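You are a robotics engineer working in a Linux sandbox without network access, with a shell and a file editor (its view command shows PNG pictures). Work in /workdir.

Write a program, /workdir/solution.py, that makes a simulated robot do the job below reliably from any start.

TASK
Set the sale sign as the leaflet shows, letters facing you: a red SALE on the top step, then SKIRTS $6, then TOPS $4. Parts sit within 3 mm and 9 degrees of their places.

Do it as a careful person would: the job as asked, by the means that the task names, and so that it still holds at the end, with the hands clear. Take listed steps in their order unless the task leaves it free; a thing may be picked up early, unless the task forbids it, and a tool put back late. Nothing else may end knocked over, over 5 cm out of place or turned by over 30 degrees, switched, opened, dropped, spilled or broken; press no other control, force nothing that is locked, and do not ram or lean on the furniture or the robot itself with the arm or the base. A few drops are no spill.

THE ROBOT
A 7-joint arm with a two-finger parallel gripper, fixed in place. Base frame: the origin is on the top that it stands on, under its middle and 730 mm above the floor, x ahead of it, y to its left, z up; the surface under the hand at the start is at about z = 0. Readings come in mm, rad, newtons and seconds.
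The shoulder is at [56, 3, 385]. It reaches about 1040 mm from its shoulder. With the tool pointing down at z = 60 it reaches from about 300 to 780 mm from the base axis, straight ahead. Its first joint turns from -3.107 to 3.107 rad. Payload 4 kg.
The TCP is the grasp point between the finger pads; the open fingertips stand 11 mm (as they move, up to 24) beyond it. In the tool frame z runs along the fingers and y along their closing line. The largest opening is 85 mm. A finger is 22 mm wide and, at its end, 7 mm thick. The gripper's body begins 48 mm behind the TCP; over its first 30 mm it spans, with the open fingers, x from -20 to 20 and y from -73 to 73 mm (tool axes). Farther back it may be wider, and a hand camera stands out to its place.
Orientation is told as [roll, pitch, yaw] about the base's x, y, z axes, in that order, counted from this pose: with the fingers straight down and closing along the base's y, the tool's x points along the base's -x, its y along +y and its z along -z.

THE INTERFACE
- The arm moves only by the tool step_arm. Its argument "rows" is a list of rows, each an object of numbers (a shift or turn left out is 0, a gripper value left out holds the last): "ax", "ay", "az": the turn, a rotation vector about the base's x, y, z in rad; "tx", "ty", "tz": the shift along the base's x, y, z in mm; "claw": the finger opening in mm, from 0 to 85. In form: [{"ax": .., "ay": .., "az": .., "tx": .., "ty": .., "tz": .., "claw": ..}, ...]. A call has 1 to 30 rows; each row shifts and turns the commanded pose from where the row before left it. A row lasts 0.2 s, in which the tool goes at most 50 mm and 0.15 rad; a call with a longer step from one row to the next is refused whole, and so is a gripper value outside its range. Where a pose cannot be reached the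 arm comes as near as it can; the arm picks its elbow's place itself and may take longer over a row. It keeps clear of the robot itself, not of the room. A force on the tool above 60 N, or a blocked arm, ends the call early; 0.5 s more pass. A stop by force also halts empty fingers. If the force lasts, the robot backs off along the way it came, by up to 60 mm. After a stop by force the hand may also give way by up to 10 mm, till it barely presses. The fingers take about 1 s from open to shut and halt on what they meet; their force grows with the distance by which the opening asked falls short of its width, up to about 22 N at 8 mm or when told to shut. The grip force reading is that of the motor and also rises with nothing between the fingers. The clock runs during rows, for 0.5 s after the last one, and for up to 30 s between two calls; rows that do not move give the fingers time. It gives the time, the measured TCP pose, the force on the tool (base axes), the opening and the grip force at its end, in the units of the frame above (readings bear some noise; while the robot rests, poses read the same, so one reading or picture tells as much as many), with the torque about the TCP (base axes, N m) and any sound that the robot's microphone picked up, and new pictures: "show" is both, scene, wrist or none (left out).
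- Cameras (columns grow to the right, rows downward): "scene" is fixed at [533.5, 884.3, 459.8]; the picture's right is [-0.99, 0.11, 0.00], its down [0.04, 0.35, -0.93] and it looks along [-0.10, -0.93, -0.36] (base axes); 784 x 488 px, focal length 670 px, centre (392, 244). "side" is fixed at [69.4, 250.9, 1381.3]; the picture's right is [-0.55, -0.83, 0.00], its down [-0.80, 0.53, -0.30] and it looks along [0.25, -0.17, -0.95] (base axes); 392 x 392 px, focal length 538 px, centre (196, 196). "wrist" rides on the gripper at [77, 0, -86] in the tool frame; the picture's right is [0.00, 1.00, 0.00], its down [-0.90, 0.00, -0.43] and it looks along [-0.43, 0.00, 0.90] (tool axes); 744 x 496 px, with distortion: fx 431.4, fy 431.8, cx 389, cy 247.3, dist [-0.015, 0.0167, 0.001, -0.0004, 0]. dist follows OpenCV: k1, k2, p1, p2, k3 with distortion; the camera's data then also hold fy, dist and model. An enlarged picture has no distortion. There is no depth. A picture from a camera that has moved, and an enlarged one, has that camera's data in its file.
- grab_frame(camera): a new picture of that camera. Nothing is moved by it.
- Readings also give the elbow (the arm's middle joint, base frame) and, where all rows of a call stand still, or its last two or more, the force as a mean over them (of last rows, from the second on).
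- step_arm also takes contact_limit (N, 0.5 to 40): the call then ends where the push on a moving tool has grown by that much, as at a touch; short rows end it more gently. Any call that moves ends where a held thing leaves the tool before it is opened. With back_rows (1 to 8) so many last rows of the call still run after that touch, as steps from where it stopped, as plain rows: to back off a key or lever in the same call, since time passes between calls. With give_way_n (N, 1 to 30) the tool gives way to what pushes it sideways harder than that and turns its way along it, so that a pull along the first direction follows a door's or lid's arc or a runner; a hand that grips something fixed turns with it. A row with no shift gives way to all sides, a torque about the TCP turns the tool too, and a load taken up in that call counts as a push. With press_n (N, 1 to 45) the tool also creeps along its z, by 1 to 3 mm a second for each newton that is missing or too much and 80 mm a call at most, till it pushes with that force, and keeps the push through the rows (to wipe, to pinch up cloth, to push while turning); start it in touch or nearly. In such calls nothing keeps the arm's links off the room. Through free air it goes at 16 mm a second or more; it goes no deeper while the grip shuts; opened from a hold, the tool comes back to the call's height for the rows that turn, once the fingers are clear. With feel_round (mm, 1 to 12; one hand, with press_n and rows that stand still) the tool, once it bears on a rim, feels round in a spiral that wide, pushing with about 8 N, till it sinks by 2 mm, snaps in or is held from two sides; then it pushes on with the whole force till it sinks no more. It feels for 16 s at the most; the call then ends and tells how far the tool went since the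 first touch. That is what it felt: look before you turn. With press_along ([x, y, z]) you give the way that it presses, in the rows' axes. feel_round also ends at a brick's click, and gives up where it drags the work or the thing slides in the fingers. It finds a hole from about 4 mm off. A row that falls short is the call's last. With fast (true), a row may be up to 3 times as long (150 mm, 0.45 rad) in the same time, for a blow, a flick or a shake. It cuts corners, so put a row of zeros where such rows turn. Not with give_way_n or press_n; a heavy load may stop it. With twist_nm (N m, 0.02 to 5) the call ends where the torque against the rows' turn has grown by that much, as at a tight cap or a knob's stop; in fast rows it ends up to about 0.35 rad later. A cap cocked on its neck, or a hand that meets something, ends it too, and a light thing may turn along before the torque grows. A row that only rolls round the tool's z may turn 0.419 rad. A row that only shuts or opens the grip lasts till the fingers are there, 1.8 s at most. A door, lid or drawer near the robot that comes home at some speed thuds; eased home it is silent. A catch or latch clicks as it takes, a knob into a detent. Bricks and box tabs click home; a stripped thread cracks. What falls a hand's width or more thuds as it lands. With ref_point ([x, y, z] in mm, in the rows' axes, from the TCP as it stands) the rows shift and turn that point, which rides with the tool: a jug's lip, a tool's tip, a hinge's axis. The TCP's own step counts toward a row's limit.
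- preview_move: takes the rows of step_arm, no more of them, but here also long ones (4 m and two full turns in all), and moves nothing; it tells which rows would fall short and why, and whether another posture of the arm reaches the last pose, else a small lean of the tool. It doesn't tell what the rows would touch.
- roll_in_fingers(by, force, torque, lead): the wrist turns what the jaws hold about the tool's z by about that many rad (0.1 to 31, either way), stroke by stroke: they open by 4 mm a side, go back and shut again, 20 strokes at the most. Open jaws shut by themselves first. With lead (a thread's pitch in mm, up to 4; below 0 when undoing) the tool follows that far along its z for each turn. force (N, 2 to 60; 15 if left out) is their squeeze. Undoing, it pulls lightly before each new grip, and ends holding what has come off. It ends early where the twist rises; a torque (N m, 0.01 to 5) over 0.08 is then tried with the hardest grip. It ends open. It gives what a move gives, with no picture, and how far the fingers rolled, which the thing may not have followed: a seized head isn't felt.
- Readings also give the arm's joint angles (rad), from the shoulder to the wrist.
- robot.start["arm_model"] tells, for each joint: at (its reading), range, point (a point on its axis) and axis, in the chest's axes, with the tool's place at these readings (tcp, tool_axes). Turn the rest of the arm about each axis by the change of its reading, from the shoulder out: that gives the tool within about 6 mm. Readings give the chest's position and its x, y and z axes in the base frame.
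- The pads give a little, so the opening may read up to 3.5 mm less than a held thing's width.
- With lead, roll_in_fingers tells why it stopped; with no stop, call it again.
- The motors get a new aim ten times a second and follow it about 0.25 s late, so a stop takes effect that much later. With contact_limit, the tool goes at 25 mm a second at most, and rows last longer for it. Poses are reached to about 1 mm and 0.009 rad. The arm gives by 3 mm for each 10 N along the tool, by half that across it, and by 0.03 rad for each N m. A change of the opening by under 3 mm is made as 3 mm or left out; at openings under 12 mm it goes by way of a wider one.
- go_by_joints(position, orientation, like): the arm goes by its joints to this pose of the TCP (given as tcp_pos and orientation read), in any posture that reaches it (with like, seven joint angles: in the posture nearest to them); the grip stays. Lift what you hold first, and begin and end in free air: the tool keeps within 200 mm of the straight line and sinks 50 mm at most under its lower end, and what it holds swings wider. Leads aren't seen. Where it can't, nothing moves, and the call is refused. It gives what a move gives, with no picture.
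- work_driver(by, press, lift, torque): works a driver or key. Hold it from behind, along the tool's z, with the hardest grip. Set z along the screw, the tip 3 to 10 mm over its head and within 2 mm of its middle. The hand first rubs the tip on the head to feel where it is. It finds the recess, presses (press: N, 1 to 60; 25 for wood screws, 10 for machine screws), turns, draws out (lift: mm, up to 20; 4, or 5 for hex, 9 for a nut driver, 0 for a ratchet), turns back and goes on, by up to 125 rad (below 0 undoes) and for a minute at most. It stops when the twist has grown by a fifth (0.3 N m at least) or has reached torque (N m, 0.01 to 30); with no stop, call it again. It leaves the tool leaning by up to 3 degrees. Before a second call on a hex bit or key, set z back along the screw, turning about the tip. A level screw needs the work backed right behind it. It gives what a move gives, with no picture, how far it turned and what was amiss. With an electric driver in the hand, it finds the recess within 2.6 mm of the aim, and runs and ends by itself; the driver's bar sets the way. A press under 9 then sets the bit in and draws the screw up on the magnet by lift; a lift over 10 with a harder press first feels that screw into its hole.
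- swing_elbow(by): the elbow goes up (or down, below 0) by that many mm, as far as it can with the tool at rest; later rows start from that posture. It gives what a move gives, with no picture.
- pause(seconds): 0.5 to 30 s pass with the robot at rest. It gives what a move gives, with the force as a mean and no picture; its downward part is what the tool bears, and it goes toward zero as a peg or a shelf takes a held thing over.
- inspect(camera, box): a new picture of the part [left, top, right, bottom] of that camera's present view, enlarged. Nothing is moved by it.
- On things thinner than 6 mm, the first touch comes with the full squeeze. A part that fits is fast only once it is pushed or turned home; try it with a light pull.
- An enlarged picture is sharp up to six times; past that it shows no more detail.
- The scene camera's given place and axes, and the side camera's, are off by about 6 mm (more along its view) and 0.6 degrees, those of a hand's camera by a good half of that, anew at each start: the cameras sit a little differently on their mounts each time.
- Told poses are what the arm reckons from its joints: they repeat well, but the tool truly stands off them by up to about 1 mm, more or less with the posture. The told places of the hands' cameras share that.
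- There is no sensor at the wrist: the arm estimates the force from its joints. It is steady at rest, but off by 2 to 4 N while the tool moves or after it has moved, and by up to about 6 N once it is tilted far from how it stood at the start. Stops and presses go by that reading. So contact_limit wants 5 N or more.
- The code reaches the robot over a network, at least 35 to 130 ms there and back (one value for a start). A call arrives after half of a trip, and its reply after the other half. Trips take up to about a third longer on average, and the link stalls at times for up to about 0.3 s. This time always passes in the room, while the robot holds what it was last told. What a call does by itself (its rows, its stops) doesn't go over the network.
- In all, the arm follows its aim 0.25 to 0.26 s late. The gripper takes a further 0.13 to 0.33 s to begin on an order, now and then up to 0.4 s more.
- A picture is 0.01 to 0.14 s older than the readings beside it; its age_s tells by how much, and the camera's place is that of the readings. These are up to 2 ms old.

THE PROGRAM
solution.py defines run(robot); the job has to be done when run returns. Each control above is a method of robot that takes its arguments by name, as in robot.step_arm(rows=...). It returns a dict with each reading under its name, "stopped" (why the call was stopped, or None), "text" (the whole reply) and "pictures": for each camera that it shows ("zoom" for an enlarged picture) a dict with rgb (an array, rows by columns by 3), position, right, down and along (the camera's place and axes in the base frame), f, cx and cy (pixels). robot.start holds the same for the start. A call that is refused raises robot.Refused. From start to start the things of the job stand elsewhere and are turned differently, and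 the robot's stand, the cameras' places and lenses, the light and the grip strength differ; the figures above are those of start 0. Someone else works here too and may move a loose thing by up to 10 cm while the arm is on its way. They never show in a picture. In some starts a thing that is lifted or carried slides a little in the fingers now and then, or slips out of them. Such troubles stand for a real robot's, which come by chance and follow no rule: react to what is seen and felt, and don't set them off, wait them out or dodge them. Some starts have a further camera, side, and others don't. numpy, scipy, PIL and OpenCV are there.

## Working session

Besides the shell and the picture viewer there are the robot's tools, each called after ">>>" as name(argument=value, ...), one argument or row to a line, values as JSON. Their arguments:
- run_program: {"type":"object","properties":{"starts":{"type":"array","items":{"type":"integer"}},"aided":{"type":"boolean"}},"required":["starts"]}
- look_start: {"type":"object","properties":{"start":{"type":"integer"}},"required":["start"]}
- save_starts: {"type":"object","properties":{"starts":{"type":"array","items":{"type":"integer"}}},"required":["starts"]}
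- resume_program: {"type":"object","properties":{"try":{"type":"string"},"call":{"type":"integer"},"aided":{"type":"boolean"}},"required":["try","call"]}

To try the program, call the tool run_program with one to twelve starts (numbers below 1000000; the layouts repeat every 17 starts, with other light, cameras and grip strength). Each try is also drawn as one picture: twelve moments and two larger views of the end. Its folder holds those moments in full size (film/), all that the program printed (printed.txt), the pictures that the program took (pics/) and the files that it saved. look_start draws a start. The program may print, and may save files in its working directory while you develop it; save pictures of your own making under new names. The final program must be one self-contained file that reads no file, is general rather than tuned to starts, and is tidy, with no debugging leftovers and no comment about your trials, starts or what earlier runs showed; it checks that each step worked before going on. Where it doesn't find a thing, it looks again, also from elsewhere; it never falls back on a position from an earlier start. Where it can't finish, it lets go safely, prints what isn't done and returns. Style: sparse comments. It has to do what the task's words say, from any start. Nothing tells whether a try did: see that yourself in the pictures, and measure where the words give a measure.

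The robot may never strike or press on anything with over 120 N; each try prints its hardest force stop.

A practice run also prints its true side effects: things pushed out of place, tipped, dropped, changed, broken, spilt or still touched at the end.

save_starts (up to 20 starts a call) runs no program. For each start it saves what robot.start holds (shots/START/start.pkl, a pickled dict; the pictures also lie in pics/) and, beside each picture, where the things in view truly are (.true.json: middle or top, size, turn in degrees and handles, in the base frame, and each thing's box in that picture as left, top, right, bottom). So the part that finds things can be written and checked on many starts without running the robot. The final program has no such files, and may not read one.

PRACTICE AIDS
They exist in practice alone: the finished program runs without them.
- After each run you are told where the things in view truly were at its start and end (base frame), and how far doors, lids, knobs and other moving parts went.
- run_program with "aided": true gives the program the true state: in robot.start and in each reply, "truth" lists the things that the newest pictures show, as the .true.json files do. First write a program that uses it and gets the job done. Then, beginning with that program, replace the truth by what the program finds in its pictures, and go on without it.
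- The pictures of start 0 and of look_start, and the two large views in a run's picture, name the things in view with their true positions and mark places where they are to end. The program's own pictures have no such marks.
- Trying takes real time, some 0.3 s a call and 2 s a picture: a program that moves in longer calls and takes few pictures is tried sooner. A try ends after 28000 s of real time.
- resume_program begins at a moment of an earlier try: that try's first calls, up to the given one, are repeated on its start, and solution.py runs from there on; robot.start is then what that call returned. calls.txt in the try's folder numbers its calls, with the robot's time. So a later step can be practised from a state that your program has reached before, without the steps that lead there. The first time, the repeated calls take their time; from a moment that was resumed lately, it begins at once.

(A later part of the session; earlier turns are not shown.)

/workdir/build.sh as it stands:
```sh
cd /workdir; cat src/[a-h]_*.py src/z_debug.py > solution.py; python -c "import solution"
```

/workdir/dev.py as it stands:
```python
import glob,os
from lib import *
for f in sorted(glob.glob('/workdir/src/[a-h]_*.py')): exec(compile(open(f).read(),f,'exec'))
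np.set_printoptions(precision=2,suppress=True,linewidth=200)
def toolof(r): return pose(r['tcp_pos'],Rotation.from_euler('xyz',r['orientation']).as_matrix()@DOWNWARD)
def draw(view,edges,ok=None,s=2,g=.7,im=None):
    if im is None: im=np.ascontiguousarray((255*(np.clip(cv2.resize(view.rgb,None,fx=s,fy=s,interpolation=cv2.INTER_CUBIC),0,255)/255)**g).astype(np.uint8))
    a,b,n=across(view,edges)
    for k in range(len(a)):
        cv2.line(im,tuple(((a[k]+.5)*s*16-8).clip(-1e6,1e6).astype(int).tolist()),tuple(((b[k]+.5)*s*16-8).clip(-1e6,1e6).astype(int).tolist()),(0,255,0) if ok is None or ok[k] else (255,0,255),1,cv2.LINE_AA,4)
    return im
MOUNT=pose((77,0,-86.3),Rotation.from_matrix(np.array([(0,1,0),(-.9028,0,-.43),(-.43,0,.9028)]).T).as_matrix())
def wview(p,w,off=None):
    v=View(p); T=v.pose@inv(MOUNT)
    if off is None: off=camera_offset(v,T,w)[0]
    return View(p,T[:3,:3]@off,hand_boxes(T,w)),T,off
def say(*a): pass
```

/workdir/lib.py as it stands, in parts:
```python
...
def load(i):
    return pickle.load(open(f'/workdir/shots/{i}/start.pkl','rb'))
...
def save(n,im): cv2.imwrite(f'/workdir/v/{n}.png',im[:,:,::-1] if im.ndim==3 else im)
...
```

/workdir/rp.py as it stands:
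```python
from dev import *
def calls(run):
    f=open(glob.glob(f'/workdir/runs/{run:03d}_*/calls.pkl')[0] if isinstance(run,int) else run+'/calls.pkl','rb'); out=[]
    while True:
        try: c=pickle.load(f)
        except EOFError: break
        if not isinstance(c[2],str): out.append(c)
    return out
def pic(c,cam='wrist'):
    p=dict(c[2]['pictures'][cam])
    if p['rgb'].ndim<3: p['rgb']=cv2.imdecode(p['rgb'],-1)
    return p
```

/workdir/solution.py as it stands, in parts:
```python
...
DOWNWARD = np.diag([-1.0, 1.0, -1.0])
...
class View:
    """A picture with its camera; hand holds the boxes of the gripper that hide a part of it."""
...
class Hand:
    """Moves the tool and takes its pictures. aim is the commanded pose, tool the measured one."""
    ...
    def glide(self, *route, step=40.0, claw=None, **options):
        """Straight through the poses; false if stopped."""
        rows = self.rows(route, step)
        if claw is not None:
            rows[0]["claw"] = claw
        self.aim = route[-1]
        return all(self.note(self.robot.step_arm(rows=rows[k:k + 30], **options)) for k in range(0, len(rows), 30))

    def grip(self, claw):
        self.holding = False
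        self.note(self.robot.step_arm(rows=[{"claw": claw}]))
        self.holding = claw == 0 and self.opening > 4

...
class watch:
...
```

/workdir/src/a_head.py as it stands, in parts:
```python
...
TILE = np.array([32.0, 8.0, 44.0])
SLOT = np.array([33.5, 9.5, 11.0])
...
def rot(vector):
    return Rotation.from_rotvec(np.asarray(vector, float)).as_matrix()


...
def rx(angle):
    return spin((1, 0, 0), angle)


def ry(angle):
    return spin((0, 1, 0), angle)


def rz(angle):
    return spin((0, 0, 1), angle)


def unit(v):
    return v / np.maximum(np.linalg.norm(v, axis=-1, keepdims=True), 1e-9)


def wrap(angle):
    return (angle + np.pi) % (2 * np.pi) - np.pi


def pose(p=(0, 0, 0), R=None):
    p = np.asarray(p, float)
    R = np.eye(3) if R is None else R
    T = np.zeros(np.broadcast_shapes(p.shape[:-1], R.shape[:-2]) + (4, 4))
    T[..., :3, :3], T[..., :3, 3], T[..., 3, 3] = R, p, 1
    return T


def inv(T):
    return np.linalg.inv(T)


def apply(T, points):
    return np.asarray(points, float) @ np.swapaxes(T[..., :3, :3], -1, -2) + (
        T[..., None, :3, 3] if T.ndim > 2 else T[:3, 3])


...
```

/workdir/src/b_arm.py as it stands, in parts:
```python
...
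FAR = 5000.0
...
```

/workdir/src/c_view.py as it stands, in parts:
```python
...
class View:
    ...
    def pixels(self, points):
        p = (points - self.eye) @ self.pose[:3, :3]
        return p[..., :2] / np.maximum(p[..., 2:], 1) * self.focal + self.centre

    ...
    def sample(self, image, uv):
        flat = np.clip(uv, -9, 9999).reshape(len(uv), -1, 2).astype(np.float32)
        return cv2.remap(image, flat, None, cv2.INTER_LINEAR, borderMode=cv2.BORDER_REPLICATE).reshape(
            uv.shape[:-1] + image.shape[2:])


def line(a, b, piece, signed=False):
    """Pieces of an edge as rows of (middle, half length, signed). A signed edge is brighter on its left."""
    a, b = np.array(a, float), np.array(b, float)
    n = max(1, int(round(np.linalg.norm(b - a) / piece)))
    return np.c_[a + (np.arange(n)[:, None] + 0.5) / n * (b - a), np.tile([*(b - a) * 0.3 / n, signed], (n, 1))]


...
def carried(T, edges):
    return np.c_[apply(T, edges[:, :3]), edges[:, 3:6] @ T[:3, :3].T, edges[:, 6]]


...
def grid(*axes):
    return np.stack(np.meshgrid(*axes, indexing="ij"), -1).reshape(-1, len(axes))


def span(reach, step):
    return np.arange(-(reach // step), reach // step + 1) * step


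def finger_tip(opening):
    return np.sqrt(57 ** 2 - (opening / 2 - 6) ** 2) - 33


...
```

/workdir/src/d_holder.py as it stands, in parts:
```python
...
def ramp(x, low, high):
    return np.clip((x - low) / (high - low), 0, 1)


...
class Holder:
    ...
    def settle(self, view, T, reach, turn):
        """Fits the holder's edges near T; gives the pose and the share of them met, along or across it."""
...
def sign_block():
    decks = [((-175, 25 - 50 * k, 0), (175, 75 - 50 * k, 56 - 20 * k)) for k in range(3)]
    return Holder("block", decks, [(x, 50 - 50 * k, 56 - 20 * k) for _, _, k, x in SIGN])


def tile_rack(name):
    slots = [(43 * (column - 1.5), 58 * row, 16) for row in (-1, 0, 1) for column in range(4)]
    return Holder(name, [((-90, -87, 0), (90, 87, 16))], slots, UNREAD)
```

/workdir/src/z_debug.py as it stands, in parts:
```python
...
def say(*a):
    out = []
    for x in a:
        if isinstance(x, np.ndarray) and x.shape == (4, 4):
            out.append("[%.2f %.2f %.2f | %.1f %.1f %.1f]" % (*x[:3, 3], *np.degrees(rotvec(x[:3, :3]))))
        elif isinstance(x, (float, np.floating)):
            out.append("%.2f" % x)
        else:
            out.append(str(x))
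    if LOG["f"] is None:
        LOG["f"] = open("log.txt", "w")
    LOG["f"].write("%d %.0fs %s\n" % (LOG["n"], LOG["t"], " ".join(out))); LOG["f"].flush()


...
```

View /workdir/v/a.png

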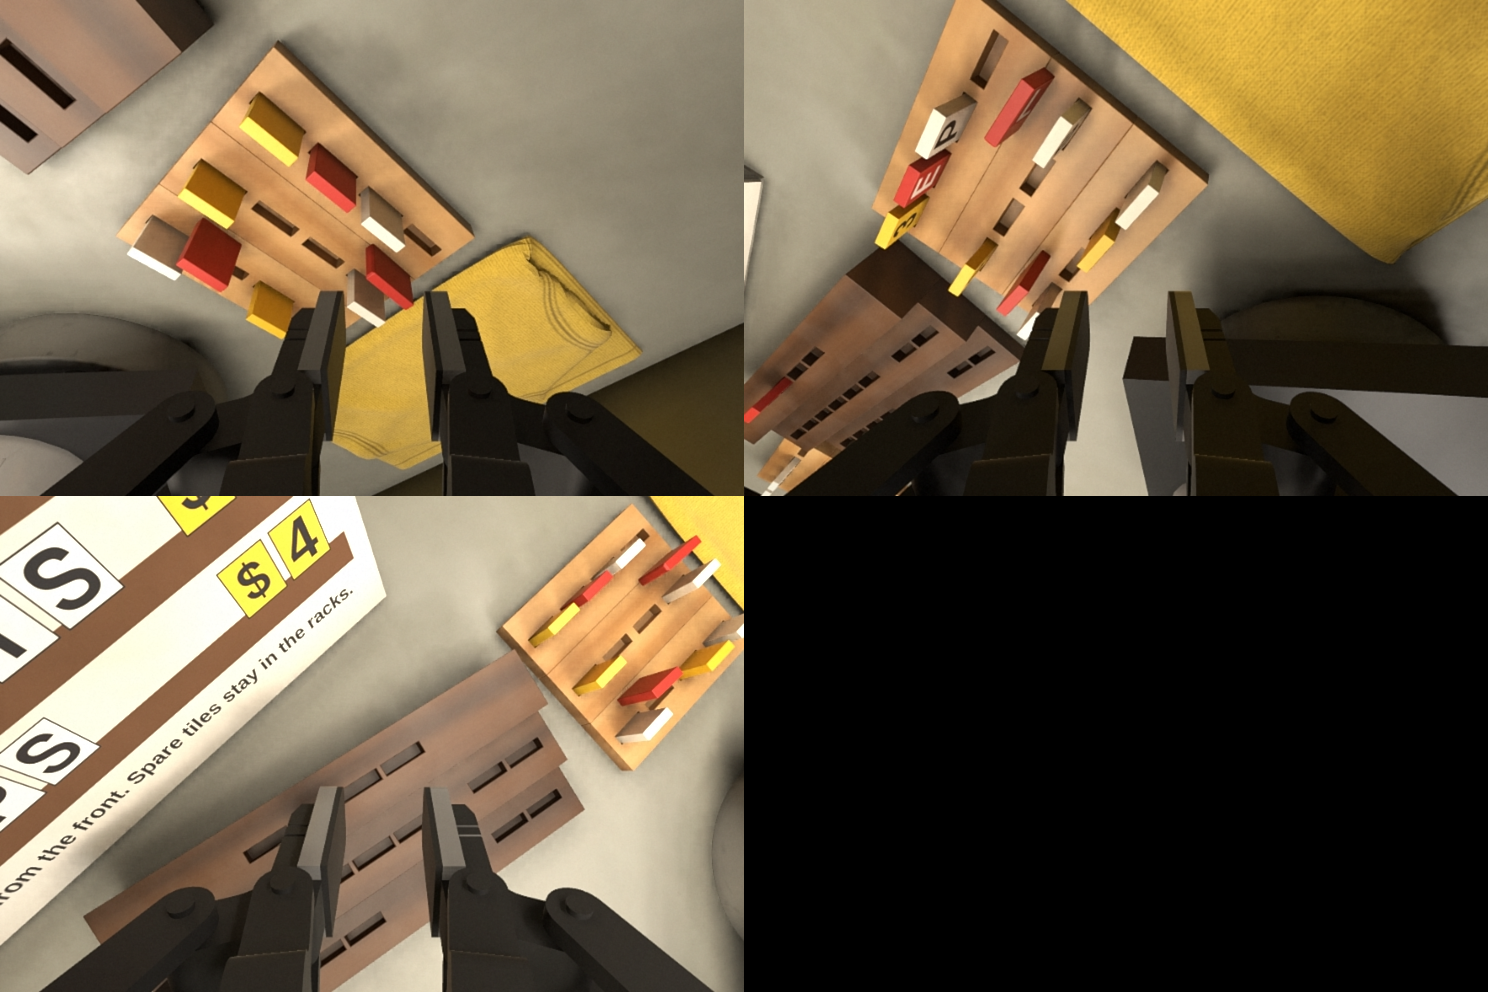

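```bash
cd /workdir && cat > t35.py <<'E'
from rp import *
import time
D=pickle.load(open('drops.pkl','rb'))
def holders(d):
    H=[sign_block(),tile_rack('left rack'),tile_rack('right rack')]
    for h,(T,tiles) in zip(H,d['hs']): h.pose,h.tiles=T,list(tiles)
    return H
def render(view, boxes):
    w,h=view.size
    rays=(np.c_[(grid(range(h),range(w))[:,::-1]-view.centre)/view.focal,np.ones(w*h)]@view.pose[:3,:3].T).reshape(h,w,3)
    depth=view.eye[2]/np.maximum(-rays[...,2],0.1); face=np.zeros((h,w),np.float32)
    for n,(T,low,high) in enumerate(boxes):
        uv=view.pixels(apply(T,grid(*zip(low,high))))
        (u0,v0),(u1,v1)=np.clip([uv.min(0),uv.max(0)+2],0,view.size).astype(int)
        part=np.s_[v0:v1,u0:u1]
        t=(np.array([low,high])-apply(inv(T),view.eye))/(rays[part]@T[:3,:3]+1e-9)[...,None,:]
        near=t.min(-2); hit=(near.max(-1)<np.minimum(t.max(-2).min(-1),depth[part]))&(near.max(-1)>0)
        depth[part][hit],face[part][hit]=near.max(-1)[hit],3*n+3+near.argmax(-1)[hit]
    return depth,face
if __name__=='__main__':
    S={}
    for d in D[::2]:
        H=holders(d)
        for p in d['pics'][:2]:
            v,T,_=wview(p,24,d['off'])
            boxes=[];names=['table']
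            for h in H:
                boxes+=h.boxes(h.pose); names+=[h.name[-4:]]*len(h.decks)+[t[0] for t in h.tiles if t]
            boxes+=v.hand; names+=['hand']*3
            depth,face=render(v,boxes)
            inner=cv2.erode(face,np.ones((7,7)))==cv2.dilate(face,np.ones((7,7)))
            for n in np.unique(face[inner]).astype(int):
                px=v.tone[inner&(face==n)]
                if len(px)>20: S.setdefault(names[n//3],[]).append(px[np.random.randint(len(px),size=30)] if names[n//3] in('white','red','yellow') else px[np.random.randint(len(px),size=min(300,len(px)//30+1))])
    im=np.zeros((700,1400,3),np.uint8)
    col=dict(table=(90,90,255),lock=(150,80,40),rack=(0,200,0),white=(255,255,255),red=(255,0,0),yellow=(255,255,0))
    for k in ('table','lock','rack','red','yellow','white'):
        x=np.vstack(S[k]); x=x[np.random.permutation(len(x))[:4000]]
        print(k,np.percentile(x,[5,25,50,75,95],axis=0).T)
        for l,r,y in x:
            cv2.circle(im,(int(100+r*350),int(600-y*330)),0,col[k]); cv2.circle(im,(int(800+r*350),int(200-l*170)),0,col[k])
    for t in np.arange(0,1.6,.25):
        for o in (100,800): cv2.line(im,(int(o+t*350),690),(int(o+t*350),700),(255,255,255))
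        cv2.line(im,(0,int(600-t*330)),(10,int(600-t*330)),(255,255,255))
    save('a',im)
E
python t35.py
```

```text
table [[-1.2  -0.49 -0.14  0.02  0.37]
 [-0.03 -0.    0.01  0.03  0.27]
 [-0.04  0.    0.02  0.05  0.37]]
lock [[-2.19 -1.22 -0.87 -0.58 -0.17]
 [ 0.08  0.17  0.22  0.28  0.43]
 [-0.    0.06  0.13  0.19  0.32]]
rack [[-1.38 -0.7  -0.29 -0.1   0.1 ]
 [ 0.17  0.24  0.27  0.31  0.38]
 [ 0.18  0.29  0.34  0.4   0.53]]
red [[-2.14 -1.57 -0.97 -0.42  0.1 ]
 [-0.    0.72  0.98  1.08  1.26]
 [-0.03  0.01  0.08  0.15  0.34]]
yellow [[-1.34 -0.78 -0.25  0.21  0.48]
 [-0.    0.18  0.23  0.35  0.45]
 [ 0.56  0.87  1.06  1.22  1.63]]
white [[-1.35 -0.68 -0.09  0.29  0.87]
 [-0.06 -0.02  0.04  0.19  0.3 ]
 [-0.12 -0.02  0.03  0.18  0.41]]
```

View /workdir/v/a.png

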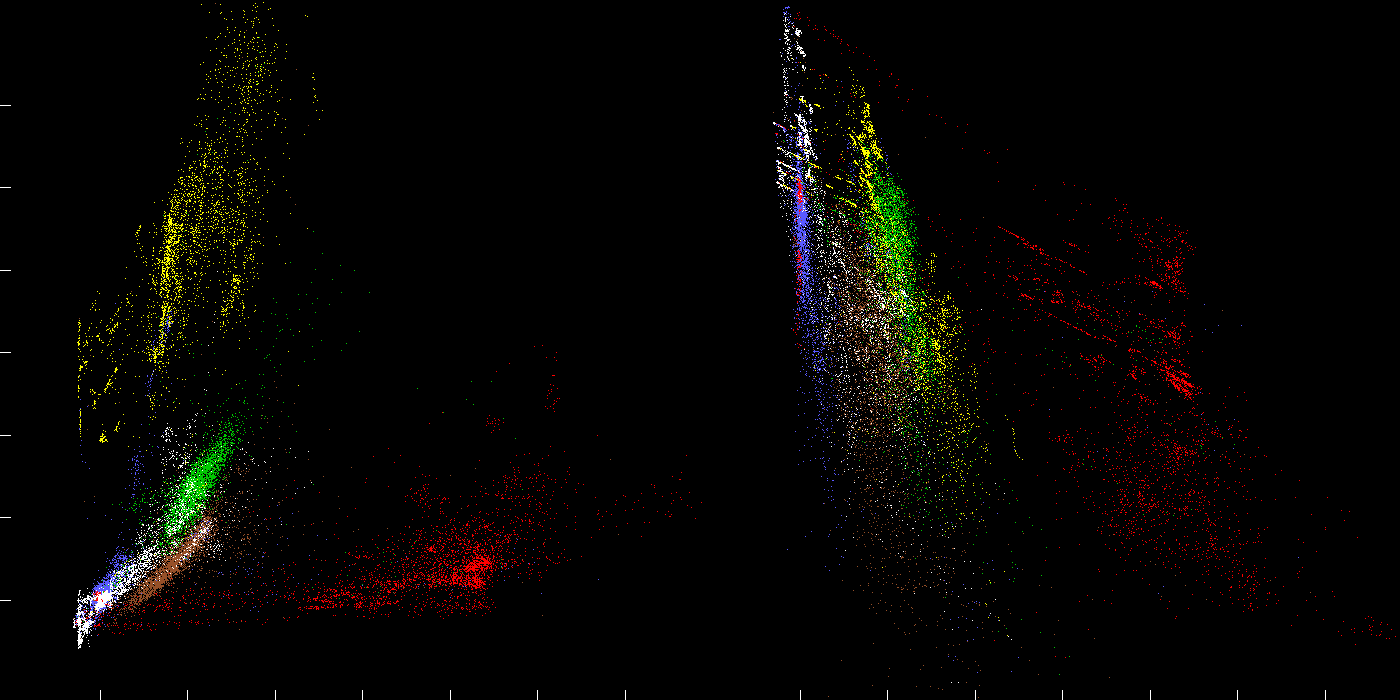

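```bash
cd /workdir && cat > src/f_stray.py <<'E'


def tile_marks():
    """Points on a centred tile's edges and faces, with the outward normals of the two faces that each lies on."""
    marks = []
    for a, b, c in ((0, 1, 2), (1, 2, 0), (2, 0, 1)):
        A, B, C = np.eye(3)[[a, b, c]]
        count = int(TILE[a] / 10) + 1
        for t, u, v in grid((np.arange(count) + 0.5) / count - 0.5, (-1, 1), (-1, 1)):
            marks.append([TILE * (t * A + u * B / 2 + v * C / 2), u * B, v * C])
        for t, u, v in grid((-1, 1), *[span(TILE[k] / 3, TILE[k] / 3) if k != 1 else [0] for k in (b, c)]):
            marks.append([t * TILE * A / 2 + u * B + v * C, t * A, t * A])
    return np.array(marks, np.float32).transpose(1, 0, 2)


POINTS, FIRST, SECOND = tile_marks()
ALONG = np.cross(FIRST, SECOND)
ON_EDGE = ALONG.any(1)
RESTS = np.array([np.eye(3), ry(np.pi / 2), rx(np.pi / 2)])


def render(view, boxes):
    """For each pixel, the depth of the nearest box or of the bench, and a number for the face there."""
    w, h = view.size
    rays = np.c_[(grid(range(h), range(w))[:, ::-1] - view.centre) / view.focal, np.ones(w * h)]
    rays = (rays @ view.pose[:3, :3].T).reshape(h, w, 3)
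    depth, face = view.eye[2] / np.maximum(-rays[..., 2], 0.1), np.zeros((h, w), np.float32)
    for n, (T, low, high) in enumerate(boxes):
        uv = view.pixels(apply(T, grid(*zip(low, high))))
        (left, top), (right, bottom) = np.clip([uv.min(0), uv.max(0) + 2], 0, view.size).astype(int)
        part = np.s_[top:bottom, left:right]
        t = (np.array([low, high]) - apply(inv(T), view.eye)) / (rays[part] @ T[:3, :3] + 1e-9)[..., None, :]
        near = t.min(-2)
        hit = (near.max(-1) > 0) & (near.max(-1) < np.minimum(t.max(-2).min(-1), depth[part]))
        depth[part][hit], face[part][hit] = near.max(-1)[hit], 3 * n + 3 + near.argmax(-1)[hit]
    return depth, face


class Clues:
    """What a picture shows beyond the holders and their tiles: other edges, and a tile's colour."""

    def __init__(self, view, holders, colour):
        self.view, self.boxes, mouths = view, [], []
        for holder in holders:
            T, share = holder.settle(view, holder.pose, 0, 0)
            T = T if share > 0.4 else holder.pose
            self.boxes += holder.boxes(T)
            mouths += [(T @ pose(slot), SLOT * (-0.5, -0.5, 0), SLOT * (0.5, 0.5, 0.01)) for slot in holder.slots]
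        depth, face = render(view, mouths + self.boxes + view.hand)
        self.depth = cv2.erode(depth.astype(np.float32), np.ones((3, 3))) + 4
        self.depth[[0, -1]] = self.depth[:, [0, -1]] = 0
        known = cv2.morphologyEx(face, cv2.MORPH_GRADIENT, np.ones((5, 5))) > 0
        image = cv2.GaussianBlur(np.log(view.rgb + 15), (0, 0), 0.8) * 1000
        dx, dy = np.gradient(image, axis=(1, 0))
        edge = cv2.Canny(dx.astype(np.int16), dy.astype(np.int16), 15, 35, L2gradient=True) > 0
        angle = np.arctan2((2 * dx * dy).sum(2), (dx * dx - dy * dy).sum(2)) + np.pi
        maps = [edge & ~known & (np.abs(wrap(angle - k * np.pi / 6)) < 0.5) for k in range(12)]
        light, red, yellow = np.moveaxis(view.tone, -1, 0)
        maps.append({"red": red > 0.55, "yellow": (yellow - red > 0.33) & (yellow > 0.42),
                     "white": (red < 0.11) & (yellow < 0.2) & (light > -0.6)}[colour])
        self.gaps = np.array([cv2.distanceTransform(np.uint8(~m), cv2.DIST_L2, 3) for m in maps])
        self.known, self.white = known, colour == "white"

    def worth(self, poses, play):
        """The evidence for a tile centred at each of the poses, give or take play mm."""
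        view = self.view
        local = (inv(view.pose) @ poses).astype(np.float32)
        R, centre = local[:, :3, :3], local[:, :3, 3]
        x, y, z = np.moveaxis(R @ POINTS.T + centre[..., None], 1, 0)
        dx, dy, dz = np.moveaxis(R @ ALONG.T, 1, 0)
        z = np.maximum(z, 20)
        x, y = x / z, y / z
        u = np.clip(x * view.focal[0] + view.centre[0] + 0.5, 0, view.size[0] - 1).astype(int)
        v = np.clip(y * view.focal[1] + view.centre[1] + 0.5, 0, view.size[1] - 1).astype(int)
        dx, dy = dx - x * dz, dy - y * dz
        layer = np.where(ON_EDGE, np.rint(np.arctan2(dy, dx) * 12 / np.pi).astype(int) % 12, 12)
        met = 1 / (1 + (self.gaps[layer, v, u] / (0.7 + play * view.focal[0] / z)) ** 2)
        back = -unit(np.einsum("nji,nj->ni", R, centre))
        first, second = back @ FIRST.T, back @ SECOND.T
        weight = ramp(np.maximum(first, second), 0.03, 0.3) * (z < self.depth[v, u])
        outline = np.minimum(first, second) < 0.05
        edges = np.hypot(dx, dy) * np.where(outline, met - 0.4, 0.5 * met - 0.12) * np.where(self.known[v, u], 0.3, 1)
        upward = ramp(poses[:, 2, :3] @ FIRST.T, 0.2, 0.7) if self.white else 0.7
        return (weight * np.where(ON_EDGE, edges, upward * (met - 0.85))).sum(1)


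class Ground:
    """The height of the holders and their tiles about a place, a little shrunk."""

    def __init__(self, holders, centre, reach):
        xs = span(reach + 60, 1.5)
        self.corner, self.heights = centre[:2] + xs[0], np.zeros((len(xs), len(xs)))
        points = (grid(xs, xs, [0]) + centre).reshape(len(xs), len(xs), 3)
        for holder in holders:
            x, y, _ = np.moveaxis(apply(inv(holder.pose), points), -1, 0)
            for low, high in holder.decks:
                self.heights[(x > low[0]) & (x < high[0]) & (y > low[1]) & (y <= high[1])] = high[2]
            for (u, v, top), tile in zip(holder.slots, holder.tiles):
                mouth = (np.abs(x - u) < SLOT[0] / 2) & (np.abs(y - v) < SLOT[1] / 2)
                self.heights[mouth] = top - SLOT[2] + TILE[2] * bool(tile)
        self.heights = cv2.erode(self.heights, np.ones((3, 3)))

    def gaps(self, points):
        cell = np.clip((points[..., :2] - self.corner) / 1.5 + 0.5, 0, len(self.heights) - 1).astype(int)
        return points[..., 2] - self.heights[cell[..., 0], cell[..., 1]]


def find_stray(clues, ground, centre, reach, allowed):
    """The pose of a loose tile's middle that best explains the pictures, and the evidence in each of them."""
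    rng = np.random.default_rng(0)

    def worth(poses, play):
        gaps = ground.gaps(apply(poses, POINTS))
        fault = 0.5 * np.clip(-gaps - 2, 0, 4).sum(1) + np.maximum(gaps.min(1) - 4, 0)
        return sum(clue.worth(poses, play) for clue in clues) - fault - FAR * ~allowed(poses[:, :3, 3])

    def scatter(places):
        n = len(places)
        tilt = rng.normal(0, 0.5, (n, 3)) * (rng.random((n, 1)) < 0.5)
        poses = pose(places, rz(rng.uniform(0, np.pi, n)) @ rot(tilt) @ RESTS[rng.integers(3, size=n)])
        poses[:, 2, 3] -= ground.gaps(apply(poses, POINTS)).min(1)
        return poses, worth(poses, 3.5)

    def best(poses, marks, count, cell):
        order = np.argsort(-marks)
        first = np.unique(np.c_[poses[order, :2, 3] / cell, np.abs(poses[order, :3, 1]) * 30 / cell].astype(int), axis=0, return_index=True)[1]
        return poses[order[np.sort(first)[:count]]]

    poses = pose(centre[None])
    for spread, count in ((reach, 60), (15, 60), (8, 1500)):
        tries = [scatter(poses[rng.integers(len(poses), size=5000), :3, 3] + rng.uniform(-spread, spread, (5000, 3))) for _ in range(12)]
        poses = best(*map(np.concatenate, zip(*tries)), count, 20 if count < 100 else 3)
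    for count, play, rounds in ((1500, 3, 15), (500, 2, 30), (150, 1.2, 60), (40, 0.7, 80)):
        poses = poses[:count]
        marks = worth(poses, play)
        for _ in range(rounds):
            step = rng.normal(0, play, (len(poses), 6)) * (rng.random((len(poses), 6)) < 0.5) * rng.uniform(0.3, 1.5, (len(poses), 1))
            moved = poses @ pose(step[:, :3], rot(step[:, 3:] / 15))
            new = worth(moved, play)
            poses[new > marks], marks = moved[new > marks], np.maximum(new, marks)
        poses = best(poses, marks, count, 3)
    return poses, np.array([clue.worth(poses, 0.7) for clue in clues]).T
E
cat > t36.py <<'E'
from rp import *
import time,sys
from multiprocessing import Pool
D=pickle.load(open('drops.pkl','rb'))
def holders(d):
    H=[sign_block(),tile_rack('left rack'),tile_rack('right rack')]
    for h,(T,tiles) in zip(H,d['hs']): h.pose,h.tiles=T,list(tiles)
    return H
def box_edges(): return np.c_[POINTS[ON_EDGE],4*ALONG[ON_EDGE],np.zeros(ON_EDGE.sum())]
def one(i):
    d=D[i]; H=holders(d); t0=time.time()
    views=[wview(p,24,d['off'])[0] for p in d['pics']]
    clues=[Clues(v,H,d['load'][0]) for v in views]; t1=time.time()
    c=d['tool'][:3,3]*(1,1,0)
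    def allowed(p):
        b=apply(inv(d['bench']),p); return (b[:,1]<175+0.3*b[:,2])
    P,W=find_stray(clues,Ground(H,c,140),c,140,allowed); t2=time.time()
    T=P[0]; other=[w.sum() for Q,w in zip(P,W) if np.linalg.norm(Q[:3,3]-T[:3,3])>20]
    tr=d['truth']
    print(i,d['load'],'%.1f %.1f'%(t1-t0,t2-t1),W[0],'%.1f'%W[0].sum(),'next %.1f'%max(other+[0]),'z %.0f'%T[2,3],np.abs(T[2,:3]),'err',(T[:3,3]-tr['centre']).round(0) if tr else None,flush=True)
    row=[]
    for v in views:
        im=draw(v,carried(T,box_edges()),s=1); uv=v.pixels(T[:3,3])
        row.append(cv2.warpAffine(im,np.array([[1,0,65-uv[0]],[0,1,65-uv[1]]]),(130,130)))
    im=np.hstack(row); cv2.putText(im,'%d %s%s %.0f'%(i,d['load'][0][0],d['load'][1],W[0].sum()),(2,14),0,.5,(0,255,255),1)
    return im
if __name__=='__main__':
    ids=eval(sys.argv[1])
    with Pool(2) as p: ims=p.map(one,ids,1)
    while len(ims)%4: ims.append(ims[0]*0)
    save('a',np.vstack([np.hstack(ims[k:k+4]) for k in range(0,len(ims),4)]))
E
OMP_NUM_THREADS=1 OPENBLAS_NUM_THREADS=1 python t36.py "range(24)"
```

```text
0 ('red', 'L') 1.4 4.7 [8.49 8.88 7.48] 24.8 next 0.0 z 21 [0.01 1.   0.01] err [0. 1. 1.]
1 ('white', 'S') 1.2 5.0 [10.41  9.59  8.91] 28.9 next 0.0 z 5 [0.   1.   0.01] err [-0. -0.  1.]
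2 ('white', 'K') 1.2 3.9 [2.59 2.3  8.14] 13.0 next 12.7 z 24 [0.08 0.03 1.  ] err [0. 0. 2.]
3 ('white', 'O') 1.2 4.0 [4.54 4.86 5.07] 14.5 next 10.8 z 61 [0.03 0.03 1.  ] err [-0.  1.  3.]
4 ('white', 'S') 1.4 4.1 [4.72 3.14 0.14] 8.0 next 6.2 z 8 [0.18 0.98 0.06] err None
5 ('red', 'L') 1.2 4.3 [10.6  12.54  7.8 ] 30.9 next 0.0 z 78 [0.03 0.01 1.  ] err [ 1. -0.  0.]
6 ('white', 'K') 0.9 4.5 [6.62 5.23 7.03] 18.9 next 0.0 z 20 [0.01 1.   0.02] err [-1. -0.  0.]
7 ('white', 'R') 0.9 4.5 [9.58 7.29 4.8 ] 21.7 next 16.1 z 21 [0.01 1.   0.01] err [0. 0. 1.]
8 ('white', 'T') 1.0 4.4 [7.69 6.25 6.6 ] 20.5 next 17.3 z 22 [0.06 1.   0.02] err [ -60. -108.  -29.]
9 ('white', 'S') 1.0 4.8 [11.72 10.06  5.64] 27.4 next 24.2 z 72 [1.   0.   0.04] err [ 0. -1. -0.]
10 ('yellow', '$') 0.9 4.0 [5.81 3.9  4.51] 14.2 next 0.0 z 50 [0.92 0.   0.4 ] err None
11 ('yellow', '6') 1.0 4.0 [9.12 8.06 2.01] 19.2 next 14.6 z 34 [1.   0.   0.05] err [ 0. -0.  2.]
12 ('white', 'P') 1.0 4.2 [6.4  9.28 1.64] 17.3 next 13.5 z 72 [1.   0.04 0.01] err None
13 ('white', 'S') 0.9 4.3 [ 3.74 10.44  2.05] 16.2 next 5.8 z 72 [1.   0.02 0.01] err None
14 ('yellow', '4') 0.9 4.2 [7.29 5.07 7.15] 19.5 next 11.2 z 40 [0.   0.04 1.  ] err None
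15 ('red', 'S') 0.9 4.1 [7.38 8.2  4.65] 20.2 next 0.0 z 22 [0.03 1.   0.02] err [2. 1. 2.]
16 ('red', 'E') 1.0 4.4 [3.1  8.67 2.77] 14.5 next 11.0 z 79 [0.01 0.02 1.  ] err [-1. -4.  1.]
17 ('white', 'S') 0.9 4.2 [5.93 6.15 2.57] 14.6 next 4.7 z 15 [1.   0.06 0.  ] err [-0.  0. -1.]
18 ('white', 'T') 1.0 4.2 [9.38 9.05 4.48] 22.9 next 9.8 z 41 [0.03 1.   0.02] err [ 2. -1.  1.]
19 ('white', 'S') 1.1 4.3 [ 7.76 10.16  9.13] 27.0 next 23.6 z 22 [0.03 1.   0.  ] err [0. 1. 2.]
20 ('yellow', '6') 0.9 4.3 [11.32 10.    3.52] 24.8 next 0.0 z 43 [0.3  0.95 0.02] err [ 3.  1. -2.]
21 ('white', 'S') 0.9 4.3 [8.92 6.71 2.58] 18.2 next 0.0 z 35 [1.   0.02 0.01] err None
22 ('yellow', '4') 1.0 4.2 [9.   7.39 6.65] 23.0 next 19.5 z 27 [0.35 0.94 0.01] err [ 51. -32.  10.]
23 ('white', 'I') 1.2 4.2 [4.43 6.87 6.81] 18.1 next 7.3 z 58 [0.04 0.01 1.  ] err [ 1.  1. -0.]
```

View /workdir/v/a.png

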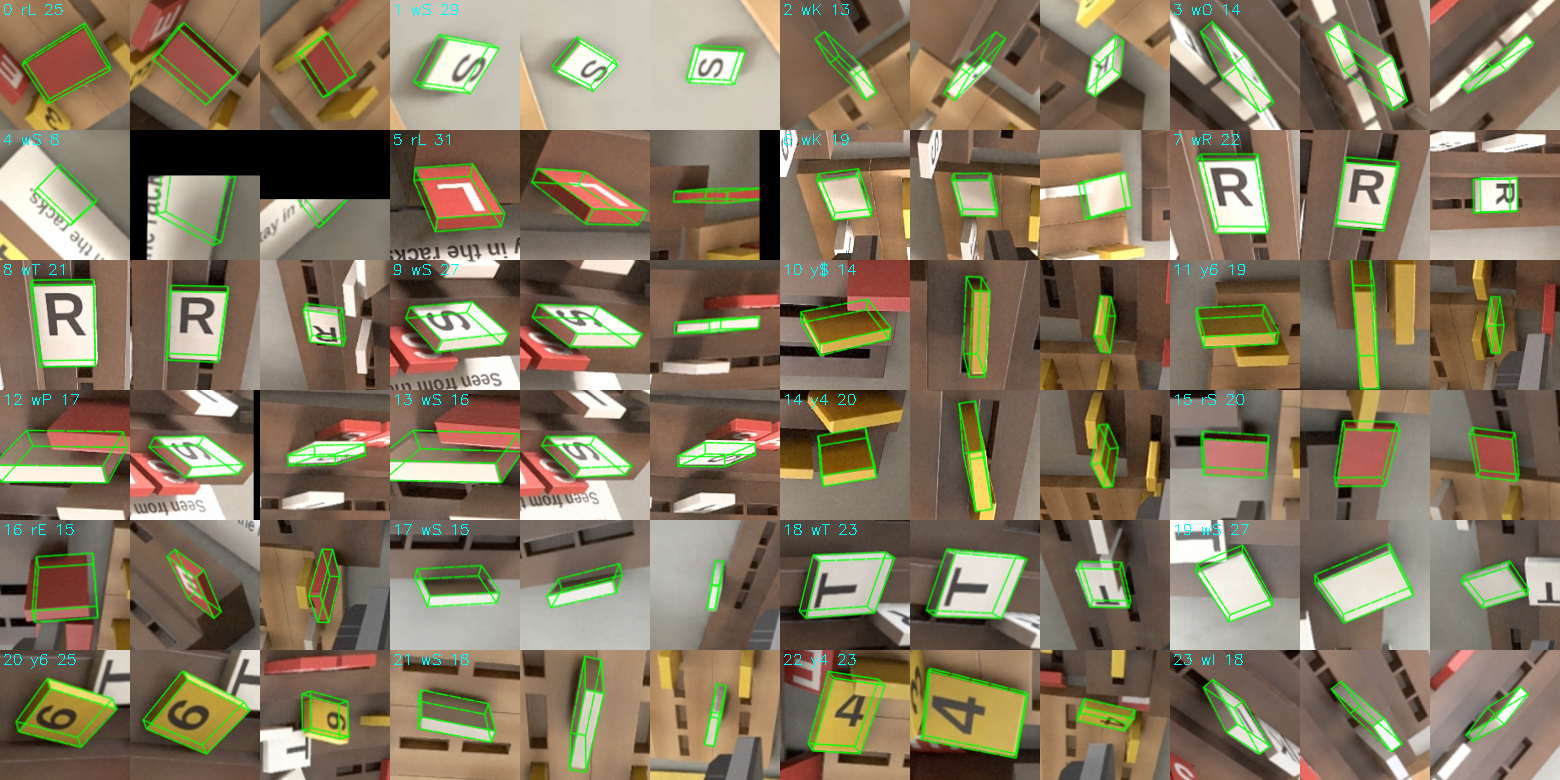

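```bash
cd /workdir && OMP_NUM_THREADS=1 OPENBLAS_NUM_THREADS=1 python t36.py "range(24,44)"
```

```text
24 ('white', 'R') 1.3 5.0 [5.69 9.53 3.58] 18.8 next 0.0 z 40 [0.   1.   0.06] err [-22.  38. -38.]
25 ('white', 'S') 1.2 5.1 [4.36 5.97 6.44] 16.8 next 13.5 z 72 [1.   0.01 0.05] err [1. 0. 0.]
27 ('yellow', '4') 1.0 4.1 [5.59 5.06 3.21] 13.9 next 3.4 z 27 [0.91 0.   0.42] err None
26 ('white', 'P') 1.2 4.1 [4.84 7.12 5.16] 17.1 next 13.8 z 71 [1.   0.04 0.02] err [ 11. 125.  55.]
28 ('red', 'S') 1.0 3.8 [-0.46  7.07  8.84] 15.5 next 0.0 z 38 [0. 0. 1.] err [0. 2. 0.]
29 ('white', 'S') 0.9 4.1 [ 6.57 -0.61  3.65] 9.6 next 0.0 z 32 [0.07 0.1  0.99] err None
30 ('white', 'K') 0.8 3.9 [1.62 3.21 0.  ] 4.8 next 4.5 z 18 [0.94 0.33 0.04] err [ 59. 145. -12.]
31 ('white', 'S') 1.1 4.3 [1.72 7.29 4.72] 13.7 next 0.0 z 73 [1.   0.02 0.06] err [-1.  1.  1.]
32 ('yellow', '6') 1.1 4.0 [ 3.7  10.16  4.12] 18.0 next 1.8 z 7 [0.01 1.   0.01] err [ 1. -0.  3.]
33 ('white', 'P') 1.1 4.2 [ 5.52 12.99 11.5 ] 30.0 next 0.0 z 3 [0.01 1.   0.01] err [-0.  3. -1.]
34 ('white', 'S') 1.1 3.9 [1.43 0.11 8.66] 10.2 next 8.3 z 37 [0.01 0.02 1.  ] err None
35 ('yellow', '4') 0.9 3.8 [10.4   7.88  7.82] 26.1 next 10.8 z 34 [1.   0.02 0.01] err [-35.   4.  14.]
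36 ('red', 'S') 0.9 4.0 [9.47 3.81 5.65] 18.9 next 0.0 z 73 [1. 0. 0.] err [0. 0. 1.]
37 ('red', 'A') 0.9 3.8 [3.   7.32 6.79] 17.1 next 0.0 z 57 [0.04 0.02 1.  ] err [ 0.  1. -1.]
38 ('white', 'T') 0.9 4.1 [4.85 4.31 1.64] 10.8 next 7.5 z 33 [0.3  0.03 0.95] err [-0. -0.  2.]
39 ('white', 'S') 0.9 3.9 [ 8.42 10.23  9.42] 28.1 next 10.4 z 38 [0. 1. 0.] err [ 1. -1. -2.]
40 ('yellow', '$') 0.8 3.8 [8.32 5.96 5.2 ] 19.5 next 2.0 z 30 [0.73 0.   0.69] err None
41 ('yellow', '6') 0.9 4.0 [0.2  4.75 5.73] 10.7 next 5.4 z 79 [0.02 0.03 1.  ] err [1. 1. 1.]
42 ('white', 'T') 0.9 4.2 [7.26 9.94 0.35] 17.5 next 9.3 z 61 [0.06 1.   0.01] err [ 2. -1.  1.]
43 ('white', 'S') 0.9 4.0 [ 7.83  1.88 11.5 ] 21.2 next 12.1 z 42 [0.01 1.   0.02] err None
```

View /workdir/v/a.png

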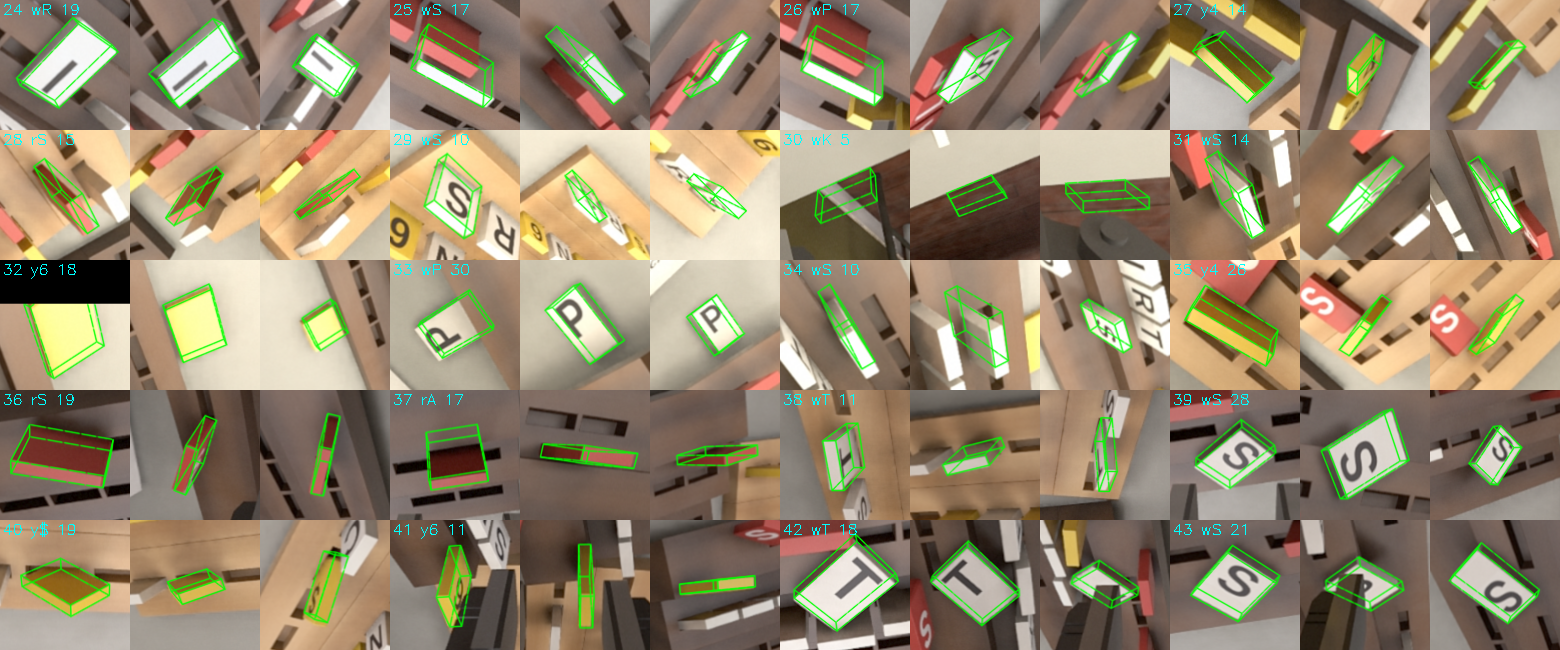

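```bash
cd /workdir && sh build.sh && cat >> solution.py <<'E'


def run(robot):
    robot = watch(robot)
    hand = Hand(robot)
    cam = View(robot.start["pictures"]["scene"])
    to = cam.eye - hand.tool[:3, 3]
    yaw = wrap(2 * np.arctan2(to[1], to[0])) / 2
    hand.glide(pose(hand.tool[:3, 3] + (0, 0, -40), rz(yaw) @ DOWNWARD))
    for claw in (20, 46, 58):
        hand.grip(claw)
        u, v = cam.pixels(apply(hand.tool, (0, 0, -30)))
        robot.inspect(camera="scene", box=[int(u - 65), int(v - 50), int(u + 65), int(v + 50)])
E
```

```text
(no output)
```

>>> run_program(
  starts=[0],
  aided=true,
)

```text
start 0: the program ran to its end; ended at 8 s after 7 calls; force stops 0; side effects: none; picture: runs/016_start0/film.png
truly, at the start (base frame, mm): sign block middle [366.0, 34.0, 28.0], turned -141.0 degrees; letter tile middle [172.0, -149.0, 27.0], turned -135.0 degrees; letter tile middle [213.0, -190.0, 27.0], turned -135.0 degrees; letter tile middle [183.0, -220.0, 27.0], turned -135.0 degrees; letter tile middle [254.0, -231.0, 27.0], turned -135.0 degrees; letter tile middle [679.0, 197.0, 27.0], turned -134.0 degrees; letter tile middle [667.0, 268.0, 27.0], turned -134.0 degrees; letter tile middle [709.0, 228.0, 27.0], turned -134.0 degrees; letter tile middle [566.0, 247.0, 27.0], turned -134.0 degrees; letter tile middle [111.0, -210.0, 27.0], turned -135.0 degrees; letter tile middle [536.0, 216.0, 27.0], turned -134.0 degrees; price tile middle [244.0, -159.0, 27.0], turned -135.0 degrees; price tile middle [578.0, 176.0, 27.0], turned -134.0 degrees; letter tile middle [649.0, 166.0, 27.0], turned -134.0 degrees; letter tile middle [203.0, -118.0, 27.0], turned -135.0 degrees; letter tile middle [224.0, -261.0,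 27.0], turned -135.0 degrees
truly, at the end (base frame, mm): sign block middle [366.0, 34.0, 28.0], turned -141.0 degrees; letter tile middle [172.0, -149.0, 27.0], turned -135.0 degrees; letter tile middle [213.0, -190.0, 27.0], turned -135.0 degrees; letter tile middle [183.0, -220.0, 27.0], turned -135.0 degrees; letter tile middle [254.0, -231.0, 27.0], turned -135.0 degrees; letter tile middle [679.0, 197.0, 27.0], turned -134.0 degrees; letter tile middle [667.0, 268.0, 27.0], turned -134.0 degrees; letter tile middle [709.0, 228.0, 27.0], turned -134.0 degrees; letter tile middle [566.0, 247.0, 27.0], turned -134.0 degrees; letter tile middle [111.0, -210.0, 27.0], turned -135.0 degrees; letter tile middle [536.0, 216.0, 27.0], turned -134.0 degrees; price tile middle [244.0, -159.0, 27.0], turned -135.0 degrees; price tile middle [578.0, 176.0, 27.0], turned -134.0 degrees; letter tile middle [649.0, 166.0, 27.0], turned -134.0 degrees; letter tile middle [203.0, -118.0, 27.0], turned -135.0 degrees; letter tile middle [224.0, -261.0, 27.0], turned -135.0 degrees
```

```bash
cd /workdir && cat > t37.py <<'E'
from rp import *
C=calls(16); ims=[]
for n in (3,5,7):
    v=View(pic(C[n],'zoom')); T=toolof(C[n-1][2]); w=C[n-1][2]['grip_width']
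    ys=np.arange(-85,85,1/3); zs=np.arange(-110,40,1/3)
    P=grid(zs,ys,[0])[:,::-1].reshape(len(zs),len(ys),3)
    im=np.ascontiguousarray((255*(v.sample(v.rgb,v.pixels(apply(T,P)))/255)**.5).astype(np.uint8))
    for y in range(-80,81,10):
        for z in range(-100,40,10): cv2.circle(im,(int((y+85)*3),int((z+110)*3)),2 if y==0 or z==0 else 1,(0,255,0),-1)
    ims.append(im); print(w,finger_tip(w))
save('a',np.hstack(ims))
E
python t37.py
```

```text
19.5 23.876510968940423
45.6 21.467972240574554
57.5 19.263156238405656
```

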